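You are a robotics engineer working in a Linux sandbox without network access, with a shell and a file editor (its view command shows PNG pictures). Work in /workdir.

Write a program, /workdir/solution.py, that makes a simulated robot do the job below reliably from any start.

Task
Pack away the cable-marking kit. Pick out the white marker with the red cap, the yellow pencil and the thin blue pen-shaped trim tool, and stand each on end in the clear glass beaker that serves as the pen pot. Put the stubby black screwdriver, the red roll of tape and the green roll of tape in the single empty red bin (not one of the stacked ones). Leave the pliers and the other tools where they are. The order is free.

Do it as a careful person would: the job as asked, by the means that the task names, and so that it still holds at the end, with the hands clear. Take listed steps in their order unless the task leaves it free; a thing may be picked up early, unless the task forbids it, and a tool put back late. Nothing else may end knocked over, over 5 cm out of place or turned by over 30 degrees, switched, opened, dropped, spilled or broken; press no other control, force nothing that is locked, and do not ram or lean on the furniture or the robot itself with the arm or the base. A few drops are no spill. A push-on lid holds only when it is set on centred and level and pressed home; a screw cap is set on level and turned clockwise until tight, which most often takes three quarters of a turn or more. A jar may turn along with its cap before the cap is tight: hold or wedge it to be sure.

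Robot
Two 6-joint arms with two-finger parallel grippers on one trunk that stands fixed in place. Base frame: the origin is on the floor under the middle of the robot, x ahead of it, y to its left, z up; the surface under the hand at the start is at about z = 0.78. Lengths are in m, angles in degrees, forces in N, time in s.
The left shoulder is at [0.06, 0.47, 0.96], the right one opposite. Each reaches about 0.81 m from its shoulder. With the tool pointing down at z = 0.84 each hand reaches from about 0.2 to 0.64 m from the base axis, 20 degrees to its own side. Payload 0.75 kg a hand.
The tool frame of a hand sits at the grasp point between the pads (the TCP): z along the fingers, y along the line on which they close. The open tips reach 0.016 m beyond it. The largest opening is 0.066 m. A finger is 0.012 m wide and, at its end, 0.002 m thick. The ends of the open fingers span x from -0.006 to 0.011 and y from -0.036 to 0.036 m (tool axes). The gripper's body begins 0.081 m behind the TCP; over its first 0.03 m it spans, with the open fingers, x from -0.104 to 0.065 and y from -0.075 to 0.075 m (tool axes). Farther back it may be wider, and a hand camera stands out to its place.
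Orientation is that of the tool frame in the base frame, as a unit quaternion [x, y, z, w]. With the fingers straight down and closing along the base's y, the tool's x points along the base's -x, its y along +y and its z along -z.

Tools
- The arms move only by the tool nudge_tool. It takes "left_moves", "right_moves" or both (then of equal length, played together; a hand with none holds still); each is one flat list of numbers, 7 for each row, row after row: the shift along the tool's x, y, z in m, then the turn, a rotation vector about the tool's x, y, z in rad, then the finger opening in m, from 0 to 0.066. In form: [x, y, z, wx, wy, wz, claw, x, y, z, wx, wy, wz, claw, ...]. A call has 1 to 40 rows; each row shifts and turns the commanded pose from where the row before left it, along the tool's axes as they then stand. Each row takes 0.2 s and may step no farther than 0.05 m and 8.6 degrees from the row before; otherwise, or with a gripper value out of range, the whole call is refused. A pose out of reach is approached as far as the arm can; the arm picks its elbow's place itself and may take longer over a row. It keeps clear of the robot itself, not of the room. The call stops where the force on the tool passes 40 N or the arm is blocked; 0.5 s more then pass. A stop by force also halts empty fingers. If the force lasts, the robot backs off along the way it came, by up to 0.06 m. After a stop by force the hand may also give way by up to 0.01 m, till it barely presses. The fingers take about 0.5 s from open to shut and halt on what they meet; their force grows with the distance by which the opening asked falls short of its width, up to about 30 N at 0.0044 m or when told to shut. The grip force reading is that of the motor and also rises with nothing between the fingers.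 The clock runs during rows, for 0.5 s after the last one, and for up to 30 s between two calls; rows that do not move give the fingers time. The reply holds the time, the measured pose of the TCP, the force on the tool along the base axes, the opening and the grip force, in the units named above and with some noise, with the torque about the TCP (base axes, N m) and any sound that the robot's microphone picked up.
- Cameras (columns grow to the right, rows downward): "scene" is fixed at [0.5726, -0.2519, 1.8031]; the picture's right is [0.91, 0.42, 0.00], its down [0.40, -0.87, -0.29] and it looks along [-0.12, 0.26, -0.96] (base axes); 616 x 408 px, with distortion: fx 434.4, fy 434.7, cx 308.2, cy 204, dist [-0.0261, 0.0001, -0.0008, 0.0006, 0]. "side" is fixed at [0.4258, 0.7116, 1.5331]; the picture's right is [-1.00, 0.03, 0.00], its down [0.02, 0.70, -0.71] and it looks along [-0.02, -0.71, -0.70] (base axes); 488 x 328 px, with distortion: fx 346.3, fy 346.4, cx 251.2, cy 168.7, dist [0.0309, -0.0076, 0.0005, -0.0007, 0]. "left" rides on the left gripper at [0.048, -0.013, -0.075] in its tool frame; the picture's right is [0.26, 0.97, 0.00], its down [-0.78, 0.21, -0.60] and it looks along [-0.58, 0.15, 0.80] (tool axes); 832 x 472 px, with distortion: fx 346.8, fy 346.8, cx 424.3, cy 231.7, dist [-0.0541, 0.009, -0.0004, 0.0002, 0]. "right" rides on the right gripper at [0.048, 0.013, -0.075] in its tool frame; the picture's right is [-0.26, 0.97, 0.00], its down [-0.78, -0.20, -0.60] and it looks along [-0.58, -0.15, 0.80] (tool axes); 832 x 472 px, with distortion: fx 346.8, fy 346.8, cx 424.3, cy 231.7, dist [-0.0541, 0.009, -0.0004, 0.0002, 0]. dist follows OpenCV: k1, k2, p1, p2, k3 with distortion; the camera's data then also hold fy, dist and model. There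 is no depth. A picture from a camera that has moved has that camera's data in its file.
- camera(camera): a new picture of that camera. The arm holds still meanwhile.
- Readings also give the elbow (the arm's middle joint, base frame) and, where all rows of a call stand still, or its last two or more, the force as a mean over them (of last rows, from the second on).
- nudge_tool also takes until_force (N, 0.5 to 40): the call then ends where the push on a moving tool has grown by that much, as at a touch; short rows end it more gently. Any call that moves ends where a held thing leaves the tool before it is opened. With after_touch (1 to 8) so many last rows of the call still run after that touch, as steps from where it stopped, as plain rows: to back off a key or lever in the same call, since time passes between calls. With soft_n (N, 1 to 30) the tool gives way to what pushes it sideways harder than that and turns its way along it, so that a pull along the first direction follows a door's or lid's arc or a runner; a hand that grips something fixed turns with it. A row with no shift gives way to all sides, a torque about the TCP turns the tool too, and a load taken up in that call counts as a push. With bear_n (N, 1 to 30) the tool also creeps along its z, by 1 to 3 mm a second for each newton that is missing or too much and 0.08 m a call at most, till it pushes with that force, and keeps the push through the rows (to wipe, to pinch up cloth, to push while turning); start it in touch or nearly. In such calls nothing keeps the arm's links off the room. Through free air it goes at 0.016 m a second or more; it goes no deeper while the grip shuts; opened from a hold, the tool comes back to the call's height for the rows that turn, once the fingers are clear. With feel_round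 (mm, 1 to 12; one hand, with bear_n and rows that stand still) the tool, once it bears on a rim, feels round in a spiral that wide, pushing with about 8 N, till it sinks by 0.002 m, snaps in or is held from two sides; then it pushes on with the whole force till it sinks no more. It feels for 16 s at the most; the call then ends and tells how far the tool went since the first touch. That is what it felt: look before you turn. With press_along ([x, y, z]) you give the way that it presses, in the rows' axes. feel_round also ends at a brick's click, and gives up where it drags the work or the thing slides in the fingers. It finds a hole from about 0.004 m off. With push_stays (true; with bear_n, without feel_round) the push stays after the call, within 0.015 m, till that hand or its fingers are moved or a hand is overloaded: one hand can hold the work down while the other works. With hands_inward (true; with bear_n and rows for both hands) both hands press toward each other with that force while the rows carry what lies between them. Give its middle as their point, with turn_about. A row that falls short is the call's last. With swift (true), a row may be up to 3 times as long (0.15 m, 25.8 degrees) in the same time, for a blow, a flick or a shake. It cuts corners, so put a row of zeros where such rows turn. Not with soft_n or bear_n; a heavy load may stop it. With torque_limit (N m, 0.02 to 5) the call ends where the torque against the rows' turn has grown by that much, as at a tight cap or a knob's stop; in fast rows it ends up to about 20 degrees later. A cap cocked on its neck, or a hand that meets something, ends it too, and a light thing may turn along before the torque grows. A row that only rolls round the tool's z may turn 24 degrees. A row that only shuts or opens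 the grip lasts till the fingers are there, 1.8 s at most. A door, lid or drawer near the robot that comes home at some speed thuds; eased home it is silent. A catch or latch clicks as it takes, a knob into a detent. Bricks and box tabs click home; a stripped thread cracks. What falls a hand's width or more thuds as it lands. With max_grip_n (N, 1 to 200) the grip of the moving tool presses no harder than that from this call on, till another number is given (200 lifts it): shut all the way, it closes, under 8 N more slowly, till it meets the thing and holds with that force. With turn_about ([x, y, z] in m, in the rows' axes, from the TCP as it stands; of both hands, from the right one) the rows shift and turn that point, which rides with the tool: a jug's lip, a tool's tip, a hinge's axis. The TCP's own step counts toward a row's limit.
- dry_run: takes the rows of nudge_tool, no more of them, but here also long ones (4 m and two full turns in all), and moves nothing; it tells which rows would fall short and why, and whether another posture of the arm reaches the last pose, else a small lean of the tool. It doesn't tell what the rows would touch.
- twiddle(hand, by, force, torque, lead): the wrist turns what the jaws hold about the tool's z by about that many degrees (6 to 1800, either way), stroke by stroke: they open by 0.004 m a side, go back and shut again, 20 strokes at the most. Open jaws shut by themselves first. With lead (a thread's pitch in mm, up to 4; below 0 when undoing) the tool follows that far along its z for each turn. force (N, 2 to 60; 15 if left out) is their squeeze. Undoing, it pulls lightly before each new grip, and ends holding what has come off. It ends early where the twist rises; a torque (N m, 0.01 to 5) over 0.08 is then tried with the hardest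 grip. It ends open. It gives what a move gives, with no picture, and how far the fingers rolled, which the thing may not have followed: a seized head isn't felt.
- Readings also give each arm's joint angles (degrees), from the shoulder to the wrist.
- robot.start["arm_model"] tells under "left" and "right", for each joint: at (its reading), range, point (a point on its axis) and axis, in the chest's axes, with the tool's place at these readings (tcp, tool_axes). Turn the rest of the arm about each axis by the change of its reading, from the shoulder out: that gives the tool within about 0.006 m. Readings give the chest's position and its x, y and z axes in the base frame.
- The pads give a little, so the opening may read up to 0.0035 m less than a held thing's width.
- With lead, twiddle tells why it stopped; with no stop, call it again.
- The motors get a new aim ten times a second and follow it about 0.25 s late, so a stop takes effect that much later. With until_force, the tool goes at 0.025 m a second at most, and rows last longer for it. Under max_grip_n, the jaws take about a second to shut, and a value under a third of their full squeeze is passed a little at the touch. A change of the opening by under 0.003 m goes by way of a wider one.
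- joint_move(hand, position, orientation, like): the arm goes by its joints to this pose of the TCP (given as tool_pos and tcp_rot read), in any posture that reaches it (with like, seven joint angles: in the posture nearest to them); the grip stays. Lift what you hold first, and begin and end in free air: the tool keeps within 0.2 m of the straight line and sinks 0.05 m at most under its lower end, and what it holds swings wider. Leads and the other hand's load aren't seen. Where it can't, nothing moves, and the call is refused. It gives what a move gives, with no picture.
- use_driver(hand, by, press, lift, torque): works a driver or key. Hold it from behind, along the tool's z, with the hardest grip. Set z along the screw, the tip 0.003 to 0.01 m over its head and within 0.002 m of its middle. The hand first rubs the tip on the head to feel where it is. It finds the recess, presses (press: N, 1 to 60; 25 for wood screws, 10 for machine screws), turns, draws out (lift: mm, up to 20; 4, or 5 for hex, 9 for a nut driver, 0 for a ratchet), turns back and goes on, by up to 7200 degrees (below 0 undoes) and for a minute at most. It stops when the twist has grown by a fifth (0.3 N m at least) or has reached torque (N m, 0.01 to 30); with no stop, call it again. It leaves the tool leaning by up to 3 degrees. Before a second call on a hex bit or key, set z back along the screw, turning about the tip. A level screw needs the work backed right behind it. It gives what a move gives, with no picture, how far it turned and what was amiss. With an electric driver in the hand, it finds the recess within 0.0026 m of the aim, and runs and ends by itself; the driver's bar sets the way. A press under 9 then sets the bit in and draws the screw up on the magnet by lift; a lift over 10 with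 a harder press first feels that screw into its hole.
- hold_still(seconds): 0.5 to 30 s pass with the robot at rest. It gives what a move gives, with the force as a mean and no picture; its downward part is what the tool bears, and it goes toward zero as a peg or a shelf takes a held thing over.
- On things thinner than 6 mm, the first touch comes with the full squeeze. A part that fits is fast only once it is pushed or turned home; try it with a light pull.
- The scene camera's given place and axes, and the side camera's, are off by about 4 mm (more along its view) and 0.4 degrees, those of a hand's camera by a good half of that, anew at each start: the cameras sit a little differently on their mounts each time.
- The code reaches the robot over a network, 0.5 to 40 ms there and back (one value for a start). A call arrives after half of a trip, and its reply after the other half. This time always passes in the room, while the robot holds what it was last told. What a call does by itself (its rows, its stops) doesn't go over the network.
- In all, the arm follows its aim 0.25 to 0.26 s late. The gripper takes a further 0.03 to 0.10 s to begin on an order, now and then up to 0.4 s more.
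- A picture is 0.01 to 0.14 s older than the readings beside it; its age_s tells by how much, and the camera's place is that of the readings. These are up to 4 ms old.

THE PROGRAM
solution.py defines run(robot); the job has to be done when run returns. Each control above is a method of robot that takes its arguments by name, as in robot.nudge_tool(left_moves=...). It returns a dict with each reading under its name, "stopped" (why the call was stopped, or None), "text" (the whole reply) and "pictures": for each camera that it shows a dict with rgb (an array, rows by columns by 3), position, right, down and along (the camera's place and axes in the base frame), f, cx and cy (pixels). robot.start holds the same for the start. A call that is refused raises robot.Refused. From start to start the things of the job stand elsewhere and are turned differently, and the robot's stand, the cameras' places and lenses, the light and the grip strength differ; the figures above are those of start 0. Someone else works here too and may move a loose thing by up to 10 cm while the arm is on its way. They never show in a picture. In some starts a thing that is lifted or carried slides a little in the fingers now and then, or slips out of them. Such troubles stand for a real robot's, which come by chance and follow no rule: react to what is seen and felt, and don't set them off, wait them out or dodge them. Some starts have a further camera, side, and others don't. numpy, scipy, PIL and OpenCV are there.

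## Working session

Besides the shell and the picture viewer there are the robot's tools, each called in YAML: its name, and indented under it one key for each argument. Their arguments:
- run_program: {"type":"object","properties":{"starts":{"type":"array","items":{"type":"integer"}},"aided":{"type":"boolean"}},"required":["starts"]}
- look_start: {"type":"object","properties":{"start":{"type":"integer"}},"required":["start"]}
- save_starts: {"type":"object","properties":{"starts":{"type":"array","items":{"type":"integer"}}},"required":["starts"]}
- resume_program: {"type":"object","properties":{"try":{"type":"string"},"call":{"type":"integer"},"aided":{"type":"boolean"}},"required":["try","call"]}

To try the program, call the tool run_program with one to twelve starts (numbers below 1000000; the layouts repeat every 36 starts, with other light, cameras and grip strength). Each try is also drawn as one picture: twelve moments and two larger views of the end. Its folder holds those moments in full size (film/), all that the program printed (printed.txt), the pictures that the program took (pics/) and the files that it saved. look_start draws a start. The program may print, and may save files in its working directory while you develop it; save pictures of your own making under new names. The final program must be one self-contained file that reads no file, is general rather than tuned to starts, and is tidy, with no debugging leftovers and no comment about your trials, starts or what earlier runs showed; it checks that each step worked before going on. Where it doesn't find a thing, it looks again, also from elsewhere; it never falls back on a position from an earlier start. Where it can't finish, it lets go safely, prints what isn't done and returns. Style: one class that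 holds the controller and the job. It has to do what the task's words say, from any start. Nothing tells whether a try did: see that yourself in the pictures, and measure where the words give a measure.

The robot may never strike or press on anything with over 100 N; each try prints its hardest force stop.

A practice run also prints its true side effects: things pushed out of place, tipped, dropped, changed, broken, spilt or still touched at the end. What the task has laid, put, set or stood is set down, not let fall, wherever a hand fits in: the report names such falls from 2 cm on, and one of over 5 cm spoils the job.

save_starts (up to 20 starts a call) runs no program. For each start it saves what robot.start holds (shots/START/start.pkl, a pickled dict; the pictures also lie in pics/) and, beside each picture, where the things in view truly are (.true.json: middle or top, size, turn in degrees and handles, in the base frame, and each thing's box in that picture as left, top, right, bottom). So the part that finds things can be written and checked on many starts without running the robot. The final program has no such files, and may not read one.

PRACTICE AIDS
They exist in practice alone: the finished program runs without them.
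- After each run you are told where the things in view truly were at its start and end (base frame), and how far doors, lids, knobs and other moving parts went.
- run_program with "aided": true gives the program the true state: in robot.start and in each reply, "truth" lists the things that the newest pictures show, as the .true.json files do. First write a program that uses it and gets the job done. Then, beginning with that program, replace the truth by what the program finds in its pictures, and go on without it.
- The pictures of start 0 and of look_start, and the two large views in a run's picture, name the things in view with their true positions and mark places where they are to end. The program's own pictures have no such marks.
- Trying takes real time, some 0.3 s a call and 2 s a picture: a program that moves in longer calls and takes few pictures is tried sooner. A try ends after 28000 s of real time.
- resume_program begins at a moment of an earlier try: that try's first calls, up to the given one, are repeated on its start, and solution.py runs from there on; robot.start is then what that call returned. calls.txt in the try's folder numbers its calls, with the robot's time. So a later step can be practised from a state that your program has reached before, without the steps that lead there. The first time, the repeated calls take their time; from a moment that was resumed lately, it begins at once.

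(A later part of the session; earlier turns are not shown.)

run_program:
  starts: [204,205,206,207,208,209,210,211,212,213,214,215]

```text
start 204: the program ran to its end; ended at 320 s after 161 calls; force stops 0; side effects: none; picture: runs/035_start204/film.png
truly, at the start (base frame, m): marker pen middle [0.383, 0.304, 0.789], turned -16.0 degrees; lab beaker middle [0.478, 0.205, 0.827], turned -78.0 degrees; pencil middle [0.316, 0.192, 0.783], turned -28.0 degrees; trim tool middle [0.299, 0.002, 0.783], turned 55.0 degrees; stubby screwdriver middle [0.294, -0.189, 0.796], turned -73.0 degrees; stacking parts bin middle [0.467, -0.047, 0.82], turned -1.0 degrees; insulating tape middle [0.496, -0.287, 0.789], turned -120.0 degrees; insulating tape middle [0.671, 0.224, 0.789], turned 174.0 degrees
truly, at the end (base frame, m): marker pen middle [0.487, 0.217, 0.85], turned -173.0 degrees; lab beaker middle [0.478, 0.205, 0.827], turned -78.0 degrees; pencil middle [0.494, 0.203, 0.84], turned -99.0 degrees; trim tool middle [0.489, 0.19, 0.841], turned -133.0 degrees; stubby screwdriver middle [0.48, -0.07, 0.818], turned 89.0 degrees; stacking parts bin middle [0.467, -0.047, 0.82], turned -1.0 degrees; insulating tape middle [0.477, -0.097, 0.792], turned 36.0 degrees; insulating tape middle [0.471, -0.025, 0.792], turned 134.0 degrees; black test probe middle [0.43, -0.644, 0.79], turned -87.0 degrees; red test probe middle [0.43, -0.672, 0.79], turned -87.0 degrees; glass fuse middle [0.58, -0.45, 0.783], turned -20.0 degrees
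truly, parts that move: spray button slides from 0 (shut) to 6 (open) mm: -0 at the start, -0 to -0 on the way, -0 at the end

start 205: the program ran to its end; ended at 368 s after 186 calls; force stops 0; side effects: none; picture: runs/035_start205/film.png
truly, at the start (base frame, m): marker pen middle [0.387, 0.221, 0.789], turned -35.0 degrees; lab beaker middle [0.51, 0.058, 0.827], turned 122.0 degrees; pencil middle [0.313, 0.043, 0.783], turned -80.0 degrees; trim tool middle [0.301, 0.08, 0.783], turned 90.0 degrees; stubby screwdriver middle [0.271, -0.325, 0.796], turned -27.0 degrees; stacking parts bin middle [0.374, -0.129, 0.82], turned 90.0 degrees; insulating tape middle [0.397, -0.269, 0.789], turned 24.0 degrees; insulating tape middle [0.507, 0.216, 0.789], turned -1.0 degrees
truly, at the end (base frame, m): marker pen middle [0.514, 0.079, 0.851], turned -172.0 degrees; lab beaker middle [0.51, 0.058, 0.827], turned 122.0 degrees; pencil middle [0.512, 0.055, 0.837], turned 121.0 degrees; trim tool middle [0.513, 0.045, 0.839], turned -89.0 degrees; stubby screwdriver middle [0.393, -0.132, 0.814], turned -4.0 degrees; stacking parts bin middle [0.374, -0.129, 0.82], turned 90.0 degrees; insulating tape middle [0.351, -0.129, 0.792], turned 42.0 degrees; insulating tape middle [0.425, -0.13, 0.792], turned -44.0 degrees; black test probe middle [0.43, -0.694, 0.79], turned -87.0 degrees; red test probe middle [0.43, -0.721, 0.79], turned -87.0 degrees; blackened fuse middle [0.57, -0.4, 0.783], turned 10.0 degrees
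truly, parts that move: spray button slides from 0 (shut) to 6 (open) mm: -0 at the start, -0 to -0 on the way, -0 at the end

start 206: the program ran to its end; ended at 316 s after 164 calls; force stops 0; side effects: none; picture: runs/035_start206/film.png
truly, at the start (base frame, m): marker pen middle [0.448, 0.305, 0.789], turned -69.0 degrees; lab beaker middle [0.517, 0.078, 0.827], turned -42.0 degrees; pencil middle [0.353, 0.26, 0.783], turned 27.0 degrees; trim tool middle [0.397, 0.1, 0.783], turned 34.0 degrees; stubby screwdriver middle [0.357, -0.266, 0.796], turned -20.0 degrees; stacking parts bin middle [0.331, -0.067, 0.82], turned 62.0 degrees; insulating tape middle [0.484, -0.311, 0.789], turned -51.0 degrees; insulating tape middle [0.572, 0.254, 0.789], turned 11.0 degrees; nine volt battery middle [0.61, -0.12, 0.804], turned -102.0 degrees
truly, at the end (base frame, m): marker pen middle [0.505, 0.091, 0.851], turned 10.0 degrees; lab beaker middle [0.517, 0.078, 0.827], turned -42.0 degrees; pencil middle [0.519, 0.068, 0.837], turned -115.0 degrees; trim tool middle [0.524, 0.081, 0.837], turned -62.0 degrees; stubby screwdriver middle [0.327, -0.066, 0.819], turned -31.0 degrees; stacking parts bin middle [0.331, -0.067, 0.82], turned 62.0 degrees; insulating tape middle [0.376, -0.088, 0.792], turned 3.0 degrees; insulating tape middle [0.304, -0.054, 0.792], turned -1.0 degrees; black test probe middle [0.43, -0.644, 0.79], turned -87.0 degrees; red test probe middle [0.43, -0.671, 0.79], turned -87.0 degrees; glass fuse middle [0.58, -0.45, 0.783], turned -20.0 degrees
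truly, parts that move: spray button slides from 0 (shut) to 6 (open) mm: -0 at the start, -0 to -0 on the way, -0 at the end
trying again: the green tape is not where it was

start 207: the program ran to its end; ended at 316 s after 170 calls; force stops 0; side effects: none; picture: runs/035_start207/film.png
truly, at the start (base frame, m): marker pen middle [0.376, 0.203, 0.789], turned 171.0 degrees; lab beaker middle [0.474, 0.012, 0.827], turned -144.0 degrees; pencil middle [0.29, -0.002, 0.783], turned -67.0 degrees; trim tool middle [0.326, 0.057, 0.783], turned 97.0 degrees; stubby screwdriver middle [0.46, -0.378, 0.796], turned -120.0 degrees; stacking parts bin middle [0.33, -0.162, 0.82], turned 96.0 degrees; insulating tape middle [0.517, -0.181, 0.789], turned -70.0 degrees; insulating tape middle [0.659, 0.146, 0.789], turned -81.0 degrees; nine volt battery middle [0.61, -0.22, 0.804], turned -102.0 degrees; power resistor middle [0.59, -0.35, 0.785], turned -75.0 degrees; blackened fuse middle [0.57, -0.45, 0.783], turned 10.0 degrees
truly, at the end (base frame, m): marker pen middle [0.486, 0.016, 0.851], turned -105.0 degrees; lab beaker middle [0.474, 0.012, 0.827], turned -144.0 degrees; pencil middle [0.464, 0.012, 0.837], turned 17.0 degrees; trim tool middle [0.475, 0.001, 0.839], turned 68.0 degrees; stubby screwdriver middle [0.349, -0.159, 0.819], turned -176.0 degrees; stacking parts bin middle [0.33, -0.162, 0.82], turned 96.0 degrees; insulating tape middle [0.304, -0.163, 0.792], turned -11.0 degrees; insulating tape middle [0.376, -0.159, 0.792], turned -65.0 degrees; blackened fuse middle [0.57, -0.45, 0.783], turned 10.0 degrees; black test probe middle [0.43, -0.744, 0.79], turned -87.0 degrees
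truly, parts that move: spray button slides from 0 (shut) to 6 (open) mm: -0 at the start, -0 to -0 on the way, -0 at the end

start 208: the program ran to its end; ended at 314 s after 164 calls; force stops 0; side effects: none; picture: runs/035_start208/film.png
truly, at the start (base frame, m): marker pen middle [0.519, 0.365, 0.789], turned 34.0 degrees; lab beaker middle [0.56, 0.102, 0.827], turned -177.0 degrees; pencil middle [0.402, 0.285, 0.783], turned -169.0 degrees; trim tool middle [0.331, 0.143, 0.783], turned -14.0 degrees; stubby screwdriver middle [0.436, -0.17, 0.796], turned 143.0 degrees; stacking parts bin middle [0.484, -0.017, 0.82], turned -96.0 degrees; insulating tape middle [0.463, -0.272, 0.789], turned -36.0 degrees; insulating tape middle [0.58, 0.206, 0.789], turned -63.0 degrees
truly, at the end (base frame, m): marker pen middle [0.559, 0.086, 0.851], turned 142.0 degrees; lab beaker middle [0.56, 0.102, 0.827], turned -177.0 degrees; pencil middle [0.566, 0.109, 0.837], turned -155.0 degrees; trim tool middle [0.568, 0.094, 0.84], turned 79.0 degrees; stubby screwdriver middle [0.511, -0.006, 0.815], turned 7.0 degrees; stacking parts bin middle [0.484, -0.017, 0.82], turned -96.0 degrees; insulating tape middle [0.44, -0.012, 0.811], turned 15.0 degrees; insulating tape middle [0.438, -0.018, 0.792], turned 173.0 degrees; black test probe middle [0.48, -0.644, 0.79], turned -87.0 degrees; red test probe middle [0.48, -0.672, 0.79], turned -87.0 degrees
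truly, parts that move: spray button slides from 0 (shut) to 6 (open) mm: -0 at the start, -0 to -0 on the way, -0 at the end
trying again: the red tape is not where it was

start 209: the program ran to its end; ended at 360 s after 184 calls; force stops 0; side effects: none; picture: runs/035_start209/film.png
truly, at the start (base frame, m): marker pen middle [0.503, 0.275, 0.789], turned 26.0 degrees; lab beaker middle [0.516, 0.085, 0.827], turned 120.0 degrees; pencil middle [0.336, 0.216, 0.783], turned 45.0 degrees; trim tool middle [0.361, 0.015, 0.783], turned 127.0 degrees; stubby screwdriver middle [0.386, -0.37, 0.796], turned 92.0 degrees; stacking parts bin middle [0.391, -0.119, 0.82], turned 102.0 degrees; insulating tape middle [0.564, -0.187, 0.789], turned 118.0 degrees; insulating tape middle [0.603, 0.182, 0.789], turned -88.0 degrees
truly, at the end (base frame, m): marker pen middle [0.521, 0.07, 0.85], turned 166.0 degrees; lab beaker middle [0.516, 0.085, 0.827], turned 120.0 degrees; pencil middle [0.517, 0.094, 0.837], turned -132.0 degrees; trim tool middle [0.523, 0.084, 0.838], turned 54.0 degrees; stubby screwdriver middle [0.381, -0.119, 0.819], turned 13.0 degrees; stacking parts bin middle [0.391, -0.119, 0.82], turned 102.0 degrees; insulating tape middle [0.355, -0.124, 0.792], turned -151.0 degrees; insulating tape middle [0.436, -0.101, 0.792], turned -63.0 degrees; black test probe middle [0.48, -0.694, 0.79], turned -87.0 degrees
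truly, parts that move: spray button slides from 0 (shut) to 6 (open) mm: -0 at the start, -0 to -0 on the way, -0 at the end
trying again: the red tape is not where it was

start 210: the program ran to its end; ended at 335 s after 180 calls; force stops 1, the hardest at 46 N; side effects: none; picture: runs/035_start210/film.png
truly, at the start (base frame, m): marker pen middle [0.418, 0.246, 0.789], turned -83.0 degrees; lab beaker middle [0.519, 0.193, 0.827], turned 68.0 degrees; pencil middle [0.271, 0.286, 0.783], turned 43.0 degrees; trim tool middle [0.454, 0.047, 0.783], turned 71.0 degrees; stubby screwdriver middle [0.438, -0.292, 0.796], turned 88.0 degrees; stacking parts bin middle [0.369, -0.108, 0.82], turned 179.0 degrees; insulating tape middle [0.506, -0.17, 0.789], turned 152.0 degrees; insulating tape middle [0.624, 0.257, 0.789], turned 84.0 degrees; nine volt battery middle [0.61, -0.12, 0.804], turned -102.0 degrees; pliers middle [0.673, 0.128, 0.788], turned 18.0 degrees; power resistor middle [0.59, -0.25, 0.785], turned -75.0 degrees
truly, at the end (base frame, m): marker pen middle [0.527, 0.181, 0.85], turned 167.0 degrees; lab beaker middle [0.519, 0.193, 0.827], turned 68.0 degrees; pencil middle [0.537, 0.199, 0.841], turned 64.0 degrees; trim tool middle [0.532, 0.19, 0.84], turned -125.0 degrees; stubby screwdriver middle [0.367, -0.11, 0.818], turned 88.0 degrees; stacking parts bin middle [0.369, -0.108, 0.82], turned 179.0 degrees; insulating tape middle [0.364, -0.136, 0.792], turned 162.0 degrees; insulating tape middle [0.379, -0.066, 0.792], turned -162.0 degrees; black test probe middle [0.43, -0.644, 0.79], turned -87.0 degrees; red test probe middle [0.43, -0.672, 0.79], turned -87.0 degrees; glass fuse middle [0.58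, -0.45, 0.783], turned -20.0 degrees
truly, parts that move: spray button slides from 0 (shut) to 6 (open) mm: -0 at the start, -0 to -0 on the way, -0 at the end
trying again: stopped in row 2 (left hand): the force on the tool passed its limit at 46 N (the readings are from after the stop); the commanded pose is now the measured one
trying again: the arm fell short

start 211: the program ran to its end; ended at 298 s after 156 calls; force stops 0; side effects: none; picture: runs/035_start211/film.png
truly, at the start (base frame, m): marker pen middle [0.441, 0.356, 0.789], turned 127.0 degrees; lab beaker middle [0.461, 0.132, 0.827], turned 82.0 degrees; pencil middle [0.281, 0.27, 0.783], turned 109.0 degrees; trim tool middle [0.295, 0.007, 0.783], turned 162.0 degrees; stubby screwdriver middle [0.375, -0.298, 0.796], turned -72.0 degrees; stacking parts bin middle [0.447, -0.057, 0.82], turned -113.0 degrees; insulating tape middle [0.515, -0.203, 0.789], turned 5.0 degrees; insulating tape middle [0.558, 0.232, 0.789], turned 70.0 degrees; pliers middle [0.673, 0.128, 0.788], turned 18.0 degrees; nine volt battery middle [0.61, -0.12, 0.804], turned -102.0 degrees
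truly, at the end (base frame, m): marker pen middle [0.459, 0.116, 0.85], turned 150.0 degrees; lab beaker middle [0.461, 0.132, 0.827], turned 82.0 degrees; pencil middle [0.469, 0.114, 0.843], turned -123.0 degrees; trim tool middle [0.473, 0.13, 0.84], turned 57.0 degrees; stubby screwdriver middle [0.433, -0.056, 0.819], turned -23.0 degrees; stacking parts bin middle [0.447, -0.057, 0.82], turned -113.0 degrees; insulating tape middle [0.475, -0.069, 0.792], turned 67.0 degrees; insulating tape middle [0.409, -0.047, 0.792], turned -4.0 degrees; black test probe middle [0.43, -0.644, 0.79], turned -87.0 degrees; red test probe middle [0.43, -0.671, 0.79], turned -87.0 degrees; glass fuse middle [0.58, -0.45, 0.783], turned -20.0 degrees

start 212: the program ran to its end; ended at 399 s after 216 calls; force stops 0; side effects: none; picture: runs/035_start212/film.png
truly, at the start (base frame, m): marker pen middle [0.345, 0.269, 0.789], turned 159.0 degrees; lab beaker middle [0.412, 0.024, 0.827], turned -2.0 degrees; pencil middle [0.321, 0.171, 0.783], turned -63.0 degrees; trim tool middle [0.329, 0.009, 0.783], turned -9.0 degrees; stubby screwdriver middle [0.387, -0.243, 0.796], turned -139.0 degrees; stacking parts bin middle [0.396, -0.125, 0.82], turned 88.0 degrees; insulating tape middle [0.447, -0.371, 0.789], turned -29.0 degrees; insulating tape middle [0.567, 0.145, 0.789], turned 91.0 degrees; nine volt battery middle [0.61, -0.22, 0.804], turned -102.0 degrees; power resistor middle [0.59, -0.35, 0.785], turned -75.0 degrees; cross screwdriver middle [0.68, -0.09, 0.795], turned -28.0 degrees; pliers middle [0.673, 0.028, 0.788], turned 18.0 degrees
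truly, at the end (base frame, m): marker pen middle [0.417, 0.015, 0.848], turned -21.0 degrees; lab beaker middle [0.412, 0.024, 0.827], turned -2.0 degrees; pencil middle [0.427, 0.018, 0.84], turned 115.0 degrees; trim tool middle [0.423, 0.032, 0.84], turned -46.0 degrees; stubby screwdriver middle [0.42, -0.131, 0.819], turned 179.0 degrees; stacking parts bin middle [0.396, -0.125, 0.82], turned 88.0 degrees; insulating tape middle [0.448, -0.131, 0.792], turned 60.0 degrees; insulating tape middle [0.36, -0.122, 0.792], turned -9.0 degrees; black test probe middle [0.43, -0.744, 0.79], turned -87.0 degrees; blackened fuse middle [0.57, -0.45, 0.783], turned 10.0 degrees
truly, parts that move: spray button slides from 0 (shut) to 6 (open) mm: -0 at the start, -0 to -0 on the way, -0 at the end
trying again: the green tape is not where it was
trying again: stopped in row 7 (left hand): the held thing left the tool; the commanded pose is now the measured one
trying again: the marker is not between the fingers
trying again: stopped in row 7 (left hand): the held thing left the tool; the commanded pose is now the measured one

start 213: the program ran to its end; ended at 345 s after 184 calls; force stops 0; side effects: none; picture: runs/035_start213/film.png
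truly, at the start (base frame, m): marker pen middle [0.491, 0.282, 0.789], turned -79.0 degrees; lab beaker middle [0.431, 0.064, 0.827], turned 7.0 degrees; pencil middle [0.357, 0.191, 0.783], turned 41.0 degrees; trim tool middle [0.322, 0.028, 0.783], turned 125.0 degrees; stubby screwdriver middle [0.396, -0.325, 0.796], turned 99.0 degrees; stacking parts bin middle [0.457, -0.109, 0.82], turned 102.0 degrees; insulating tape middle [0.519, -0.255, 0.789], turned 150.0 degrees; insulating tape middle [0.635, 0.206, 0.789], turned 159.0 degrees; nine volt battery middle [0.66, -0.17, 0.804], turned -102.0 degrees
truly, at the end (base frame, m): marker pen middle [0.417, 0.057, 0.851], turned -110.0 degrees; lab beaker middle [0.431, 0.064, 0.827], turned 7.0 degrees; pencil middle [0.432, 0.054, 0.839], turned 135.0 degrees; trim tool middle [0.445, 0.048, 0.843], turned -137.0 degrees; stubby screwdriver middle [0.458, -0.11, 0.819], turned 10.0 degrees; stacking parts bin middle [0.457, -0.109, 0.82], turned 102.0 degrees; insulating tape middle [0.434, -0.115, 0.792], turned -174.0 degrees; insulating tape middle [0.503, -0.097, 0.792], turned 167.0 degrees; black test probe middle [0.48, -0.694, 0.79], turned -87.0 degrees
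truly, parts that move: spray button slides from 0 (shut) to 6 (open) mm: -0 at the start, -0 to -0 on the way, -0 at the end
trying again: stopped in row 7 (left hand): the held thing left the tool; the commanded pose is now the measured one

start 214: the program ran to its end; ended at 352 s after 186 calls; force stops 0; side effects: none; picture: runs/035_start214/film.png
truly, at the start (base frame, m): marker pen middle [0.496, 0.347, 0.789], turned -69.0 degrees; lab beaker middle [0.462, 0.121, 0.827], turned -102.0 degrees; pencil middle [0.31, 0.271, 0.783], turned 173.0 degrees; trim tool middle [0.283, 0.125, 0.783], turned 36.0 degrees; stubby screwdriver middle [0.359, -0.283, 0.796], turned 63.0 degrees; stacking parts bin middle [0.457, -0.071, 0.82], turned 158.0 degrees; insulating tape middle [0.458, -0.306, 0.789], turned -153.0 degrees; insulating tape middle [0.69, 0.24, 0.789], turned -32.0 degrees; nine volt battery middle [0.61, -0.12, 0.804], turned -102.0 degrees; power resistor middle [0.59, -0.25, 0.785], turned -75.0 degrees
truly, at the end (base frame, m): marker pen middle [0.45, 0.108, 0.851], turned 85.0 degrees; lab beaker middle [0.462, 0.121, 0.827], turned -102.0 degrees; pencil middle [0.468, 0.115, 0.837], turned -92.0 degrees; trim tool middle [0.466, 0.106, 0.839], turned 147.0 degrees; stubby screwdriver middle [0.46, -0.07, 0.838], turned 68.0 degrees; stacking parts bin middle [0.457, -0.071, 0.82], turned 158.0 degrees; insulating tape middle [0.449, -0.095, 0.811], turned -166.0 degrees; insulating tape middle [0.448, -0.094, 0.792], turned -51.0 degrees; black test probe middle [0.43, -0.644, 0.79], turned -87.0 degrees; red test probe middle [0.43, -0.672, 0.79], turned -87.0 degrees; glass fuse middle [0.58,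 -0.45, 0.783], turned -20.0 degrees
truly, parts that move: spray button slides from 0 (shut) to 6 (open) mm: -0 at the start, -0 to -0 on the way, -0 at the end
trying again: stopped in row 7 (right hand): the held thing left the tool; the commanded pose is now the measured one

start 215: the program ran to its end; ended at 352 s after 184 calls; force stops 0; side effects: none; picture: runs/035_start215/film.png
truly, at the start (base frame, m): marker pen middle [0.384, 0.366, 0.789], turned 36.0 degrees; lab beaker middle [0.517, 0.103, 0.827], turned 53.0 degrees; pencil middle [0.348, 0.213, 0.783], turned -136.0 degrees; trim tool middle [0.333, 0.063, 0.783], turned -76.0 degrees; stubby screwdriver middle [0.484, -0.175, 0.796], turned -159.0 degrees; stacking parts bin middle [0.323, -0.139, 0.82], turned 88.0 degrees; insulating tape middle [0.483, -0.311, 0.789], turned 164.0 degrees; insulating tape middle [0.546, 0.251, 0.789], turned -107.0 degrees; nine volt battery middle [0.61, -0.12, 0.804], turned -102.0 degrees
truly, at the end (base frame, m): marker pen middle [0.533, 0.101, 0.85], turned 124.0 degrees; lab beaker middle [0.517, 0.103, 0.827], turned 53.0 degrees; pencil middle [0.517, 0.088, 0.841], turned -99.0 degrees; trim tool middle [0.518, 0.099, 0.837], turned 94.0 degrees; stubby screwdriver middle [0.342, -0.141, 0.819], turned -172.0 degrees; stacking parts bin middle [0.323, -0.139, 0.82], turned 88.0 degrees; insulating tape middle [0.299, -0.135, 0.792], turned -111.0 degrees; insulating tape middle [0.37, -0.138, 0.792], turned -143.0 degrees; black test probe middle [0.43, -0.644, 0.79], turned -87.0 degrees; red test probe middle [0.43, -0.671, 0.79], turned -87.0 degrees; glass fuse middle [0.58, -0.45, 0.783], turned -20.0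 degrees
truly, parts that move: spray button slides from 0 (shut) to 6 (open) mm: -0 at the start, -0 to -0 on the way, -0 at the end
trying again: the pencil is not between the fingers
```

```bash
cd /workdir && cut -c1-220 runs/035_start210/calls.txt | head -200 | awk 'NR<=190' | cut -c1-150 | grep -n -i "stop\|force" | head; echo; head -5 runs/035_start210/calls.txt | cut -c1-250; ls runs/035_start210/pics | grep png | tr '\n' ' '
```

```text
1 1.7 s joint_move
2 3.7 s joint_move
3 3.7 s camera
4 7.4 s nudge_tool
5 7.4 s camera
000_left.png 000_right.png 000_scene.png 000_side.png 003_scene.png 005_left.png 006_right.png 009_left.png 010_right.png 012_left.png 013_right.png 016_scene.png 019_left.png 021_left.png 028_left.png 029_scene.png 037_left.png 040_scene.png 041_scene.png 044_right.png 046_right.png 052_right.png 053_scene.png 061_right.png 064_scene.png 065_scene.png 068_right.png 070_right.png 076_right.png 077_scene.png 085_right.png 087_scene.png 088_scene.png 091_left.png 093_left.png 104_right.png 105_scene.png 108_right.png 109_scene.png 116_right.png 117_scene.png 119_scene.png 121_left.png 123_left.png 135_scene.png 137_left.png 139_left.png 149_scene.png 151_left.png 153_left.png 166_right.png 167_scene.png 170_right.png 171_scene.png 177_right.png 178_scene.png 180_scene.png 182_left.png 184_left.png 191_right.png 192_scene.png 195_right.png 196_scene.png 202_right.png 203_scene.png 205_scene.png 
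```

View /workdir/runs/035_start210/film.png

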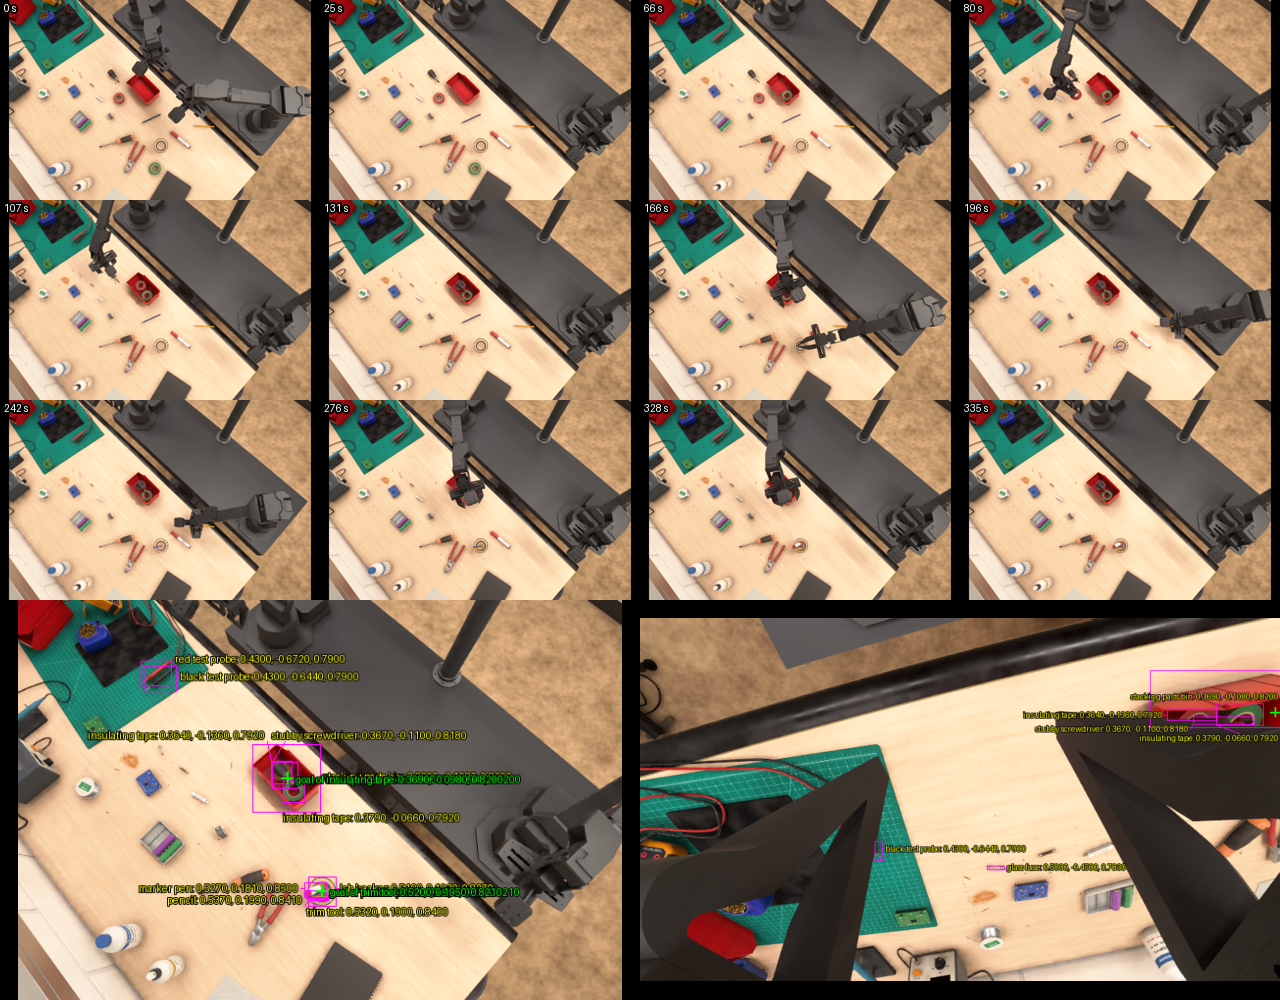

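```bash
cd /workdir && sed -n 100,140p runs/035_start210/calls.txt; cp solution.py /tmp/solution_035.py; cp -r src /tmp/src_035; cat dev/trailer.py; grep -n "    def " src/e_job.py
```

```text
100 185.8 s nudge_tool
101 185.8 s camera
102 191.5 s nudge_tool
103 191.6 s camera
104 193.2 s nudge_tool
105 193.2 s camera
106 194.8 s nudge_tool
107 195.8 s nudge_tool
108 197.0 s nudge_tool
109 198.1 s hold_still
110 200.8 s nudge_tool
111 201.6 s joint_move
112 202.6 s hold_still
113 203.4 s joint_move
114 206.1 s nudge_tool
115 206.2 s camera
116 214.3 s nudge_tool
117 214.4 s camera
118 216.0 s nudge_tool
119 216.0 s camera
120 217.6 s nudge_tool
121 218.7 s hold_still
122 221.8 s nudge_tool
123 222.6 s joint_move
124 223.6 s hold_still
125 224.4 s joint_move
126 229.6 s nudge_tool
127 229.6 s camera
128 236.3 s nudge_tool
129 236.4 s camera
130 238.0 s nudge_tool
131 238.1 s camera
132 239.7 s nudge_tool
133 240.6 s nudge_tool
134 241.6 s nudge_tool
135 242.3 s nudge_tool
136 243.5 s nudge_tool
137 244.7 s nudge_tool
138 246.7 s nudge_tool
139 248.0 s nudge_tool
140 253.5 s nudge_tool


# ================================================================ DEV TRAILER
import pickle as _pickle, time as _time, traceback as _tb
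_LOG = []
_TXT = open("log.txt", "w")
def _say(*a):
    print(*a, file=_TXT); _TXT.flush()
class _Proxy:
    def __init__(self, robot):
        self._r = robot; self.start = robot.start; self.Refused = robot.Refused; self.t = 0.0; self.n = 0; self.truth = {}
        self._note(robot.start)
    def _note(self, rep):
        self.truth = rep.get("truth") or self.truth
    def __getattr__(self, name):
        f = getattr(self._r, name)
        def call(**kw):
            self.n += 1
            try:
                rep = f(**kw)
            except self.Refused as e:
                _say("   REFUSED", name, e); _LOG.append((name, kw, str(e))); raise
            self.t = rep.get("time_s", self.t); self._note(rep)
            r = dict(rep)
            if r.get("pictures"):
                r["pictures"] = {c: {**p, "rgb": cv2.imencode(".png", p["rgb"])[1]} for c, p in r["pictures"].items()}
            _LOG.append((name, kw, r))
            if rep.get("stopped"): _say("   STOP", self.n, rep["stopped"])
            txt = rep.get("text", "")
            for line in txt.split("\n"):
                if "sound" in line or "heard" in line or "thud" in line: _say("   SOUND", self.n, line)
            return rep
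        return call
_TN = {"marker": "marker pen", "beaker": "lab beaker", "pencil": "pencil", "trim tool": "trim tool", "screwdriver": "stubby screwdriver",
       "bin": "stacking parts bin", "red tape": "insulating tape", "green tape": "insulating tape"}
def _err(K, thing):
    c = [t for t in (K.robot.truth or []) if t["name"] == _TN[thing.name]]
    if not c: return ""
    o = thing.origin + (0.026 * thing.axes[:, 0] if thing.name == "screwdriver" else 0)
    t = min(c, key=lambda t: np.linalg.norm(np.array(t["centre"]) - o))
    return "err %s tilt %s" % (np.round((o - np.array(t["centre"])) * 1e3).astype(int), t.get("tilt"))
def _wrap(owner, name, after):
    g = owner is None
    f = globals()[name] if g else getattr(owner, name, None)
    if f is None: return
    def w(*a, **k):
        t0 = _time.process_time(); r = f(*a, **k); after(r, _time.process_time() - t0, *a, **k); return r
    if g: globals()[name] = w
    else: setattr(owner, name, w)
_last = {}
_mm = lambda v: np.round(np.asarray(v) * 1e3, 1)
_wrap(None, "find_lying", lambda r, dt, *a, **k: _last.update(fit=r))
_wrap(None, "find_held", lambda r, dt, views, shape, tcp, axes, hold, *a, **k: _say("   held", shape.colour, "%.2f sh %.2f" % (r.score, r.shown), _mm(r.params[:3]), "swing %.1f" % np.degrees(r.params[3])))
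0 and _wrap(None, "find_standing", lambda r, dt, views, shape, *a, **k: _say("   leaning", shape.colour, "%.2f sh %.2f" % (r.score, r.shown), np.round(r.params, 3)))
_wrap(None, "match_grain", lambda r, dt, view, ref, pivot, search: _say("   grain", _last["K"].robot.n, search, "NONE" if r is None else "%.2f shift %s" % (r.likeness, _mm(r.position + r.axes.T @ view.axes @ (pivot - view.position) - pivot)), "%.1fs" % dt))
def _fit(tag):
    return lambda r, dt, K, thing, views, *a, **k: _say("   " + tag, thing.name, r.place, len(views), *a, "%.2f sh %.2f" % (r.score, r.shown), _mm(r.origin), "yaw %.0f" % np.degrees(bearing(r.axes[:, 0])), _err(K, Record(name=thing.name, origin=r.origin, axes=r.axes)), "%.1fs" % dt)
_wrap(KitPacker, "fit_lying", _fit("table"))
_wrap(KitPacker, "fit_at_home", _fit("home"))
_VIEWS = {}
_wrap(KitPacker, "look", lambda v, dt, K, camera: _VIEWS.update({K.robot.n: (v.position, v.axes, v.wood_tone, cv2.imencode(".png", np.uint8(v.shown))[1], {n: (t.place, t.axes.copy(), t.origin.copy()) for n, t in K.things.items()},
      {s: (K.tool(s), a.load and a.load.name, a.hold and (a.hold.axes.copy(), a.hold.origin.copy(), a.hold.width), a.opening) for s, a in K.arms.items()})}))
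def _rel(r, dt, K, side, thing, hold, goal, obstacles, earlier=None):
    if K.arms[side].load: _say("  release", goal, "%.1f" % r.cost, np.round(r.params, 3), "%.1fs" % dt)
_wrap(KitPacker, "plan_release", _rel)
def _held(K, side):
    arm = K.arms[side]
    if not arm.load: return ""
    tcp, axes = K.tool(side)
    return "HOLD " + _err(K, Record(name=arm.load.name, origin=tcp + axes @ arm.hold.origin, axes=axes @ arm.hold.axes))
def _plan(r, dt, K, thing, goal, *a, **k):
    if r.cost == np.inf: return _say("  plan", thing.name, goal, "none")
    _say("  plan", thing.name, goal, r.side, "%.1f+%.1f" % (r.cost - r.release.cost, r.release.cost), "w%.0f p%.0f c%.0f" % (r.grasp.hold.width * 1e3, np.degrees(r.grasp.option.pitch), np.degrees(r.grasp.option.cant)), np.round(r.release.params, 3), "%.1fs" % dt)
_wrap(KitPacker, "plan_move", _plan)
def _glide(r, dt, K, side, tcp, axes, *a, **k):
    p, R = K.tool(side)
    _say("   glide", K.robot.n, side[0], "to", _mm(tcp), "off", _mm(p - tcp), "%.1f deg" % np.degrees(np.linalg.norm(turn_of(R @ axes.T))), "Fz", K.reading[side + "_force"][2], "w", K.reading[side + "_gripper_width"], _held(K, side))
_wrap(KitPacker, "glide", _glide)
_wrap(KitPacker, "travel", _glide)
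_wrap(KitPacker, "relax", lambda r, dt, K, side: _say("   relax", K.robot.n, _mm(K.tool(side)[0]), K.reading[side + "_force"], K.reading[side + "_gripper_force"]))
_wrap(KitPacker, "way_up", lambda r, dt, K, side, grasp: _say("   way", _mm(r[-1]), "edge gap", _mm(K.load(side)[:, 0].min() - K.edge.mean())))
_wrap(KitPacker, "feel_table", lambda r, dt, K, side, grasp: r and _say("   touch", side, _mm((K.tool(side)[0] + K.tool(side)[1] @ grasp.tip)[2] - TABLE), "w%.0f" % (grasp.hold.width * 1e3)))
_wrap(KitPacker, "grip", lambda r, dt, K, side, opening, *a, **k: _say("   grip", K.robot.n, side[0], opening, "->", r, K.reading[side + "_gripper_force"], "F", K.reading[side + "_force"]))
def _enter(name, text):
    f = getattr(KitPacker, name, None)
    if f is None: return
    def w(K, *a, **k):
        _say("%s t=%.0f n=%d" % (name.upper(), K.robot.t, K.robot.n), text(K, *a, **k)); return f(K, *a, **k)
    setattr(KitPacker, name, w)
_enter("pick", lambda K, plan: "%s %s > %s" % (plan.thing.name, plan.side, plan.release.goal))
_enter("put", lambda K, side, earlier, *a: "%s %s" % (side, earlier.goal))
_enter("take_stock", lambda K, *a: "")
_enter("back_off", lambda K, *a: "")
_enter("search", lambda K, thing, *a: thing.name)
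_enter("lay_aside", lambda K, side, *a: side)
_enter("confirm", lambda K, side, thing: thing.name)
_print = print
def print(*a, **k):
    if "file" in k or not str(a[0]).startswith("trying"): _print(*a, **k)
    if "file" not in k: _print("PRINT", *a, file=_TXT)
def run(robot):
    proxy = _Proxy(robot); K = _last["K"] = KitPacker(proxy)
    try:
        K.work()
    except Exception:
        _say(_tb.format_exc()); _print(_tb.format_exc()[-600:])
    finally:
        for side in SIDES: _say(side, np.round(np.degrees(K.arms[side].errors[:6]), 1), _mm(K.arms[side].errors[6:12]), np.round(np.degrees(K.arms[side].errors[12:]), 1))
        _say("END t=%.0f cpu=%.0f" % (proxy.t, _time.process_time()))
        _pickle.dump((robot.start, _LOG), open("log.pkl", "wb")); _pickle.dump(_VIEWS, open("views.pkl", "wb"))
_enter("drag", lambda K, plan: "%s %s" % (plan.thing.name, plan.side))
_wrap(KitPacker, "plan_drag", lambda r, dt, K, tape: _say("  plan drag %.1f" % r.cost, _mm(r.hook.pull), np.round(r.hook.axes[:, 2], 2), "%.1fs" % dt))
18:    def __init__(self, robot):
31:    def read_joints(self, side):
34:    def joints(self, side):
37:    def tool(self, side, q=None):
41:    def solve(self, side, tcp, axes, near=None):
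44:    def hand(self, side, q=None):
48:    def load(self, side, q=None):
54:    def limbs(self, side):
59:    def true_camera(self, side, sighting, errors):
66:    def calibrate(self, side):
76:        def misfit(errors):
93:    def rows_for(self, side, path):
111:    def play(self, rows):
125:    def follow(self, paths):
136:    def sweep(self, waypoints):
141:    def glide(self, side, tcp, axes, step=0.02):
153:    def route(self, side, goal):
169:    def travel(self, side, tcp, axes):
175:    def relax(self, side):
180:    def grip(self, side, opening):
185:    def parking(self, side):
188:    def park(self, sides=SIDES):
196:    def anchor(self, side, q):
211:    def look(self, camera):
244:    def beside_vessels(self, views, thing):
257:    def fit_lying(self, thing, views, radius, keep_yaw=False):
272:    def fit_at_home(self, thing, views):
282:    def note(self, thing, fit, least):
294:    def relocate(self, thing, views):
301:    def inside(self, vessel):
304:    def map_table(self, view):
318:    def body(self, thing):
321:    def obstacles(self, without=None):
326:    def aim(self, side, target, distance, elevation, along=None):
332:        def pose_of(params):
336:        def cost(params, _):
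355:    def scan(self, postures):
363:    def survey(self):
379:    def close_look(self, place, elevation=rad(75)):
386:    def search(self, thing, scene):
410:    def take_stock(self):
427:    def strain(self, side, tcps, axes):
442:    def hand_crowding(self, side, obstacles, opening, tcp, axes, shifts):
448:    def grasp_cost(self, side, thing, grasp, obstacles, bound):
463:    def free_spots(self, thing, obstacles):
469:        def spot_cost(spot):
479:    def site(self, side, thing, hold, goal, obstacles):
488:    def plan_release(self, side, thing, hold, goal, obstacles, earlier=None):
494:        def cost(params, bound):
515:    def plan_move(self, thing, goal):
543:    def plan_drag(self, tape):
549:        def cost(params, _):
559:    def plan_thing(self, thing):
580:    def next_plan(self):
596:    def sight(self, side, thing, grasp, close):
610:    def check_grip(self, side, thing, hold):
614:    def feel_table(self, side, grasp):
627:    def way_up(self, side, grasp):
641:    def pick(self, plan):
670:    def drag(self, plan):
683:    def check_hold(self, side, views, least):
691:    def check_place(self, thing, views, slack):
696:    def inspect(self, side, goal):
710:    def check_entry(self, side):
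722:    def set_down(self, side, release, checked):
740:    def lay_aside(self, side, earlier=None):
748:    def put(self, side, planned):
768:    def confirm(self, side, thing):
788:    def way_out(self, side, height):
798:    def back_off(self):
817:    def step(self, plan):
831:    def stand_down(self):
843:    def work(self):
```

```bash
cd /workdir && python3 -c "
from PIL import Image
d='runs/035_start210/'
ims=[Image.open(d+'pics/'+n).convert('RGB') for n in ['121_left.png','123_left.png','137_left.png','139_left.png']]
ims+= [Image.open(d+'film/07_196s.png').convert('RGB'), Image.open(d+'pics/135_scene.png').convert('RGB')]
W=Image.new('RGB',(1280,3*400))
for i,im in enumerate(ims):
    im.thumbnail((640,400)); W.paste(im,((i%2)*640,(i//2)*400))
W.save('/tmp/v210.png')"
```

```text
(no output)
```

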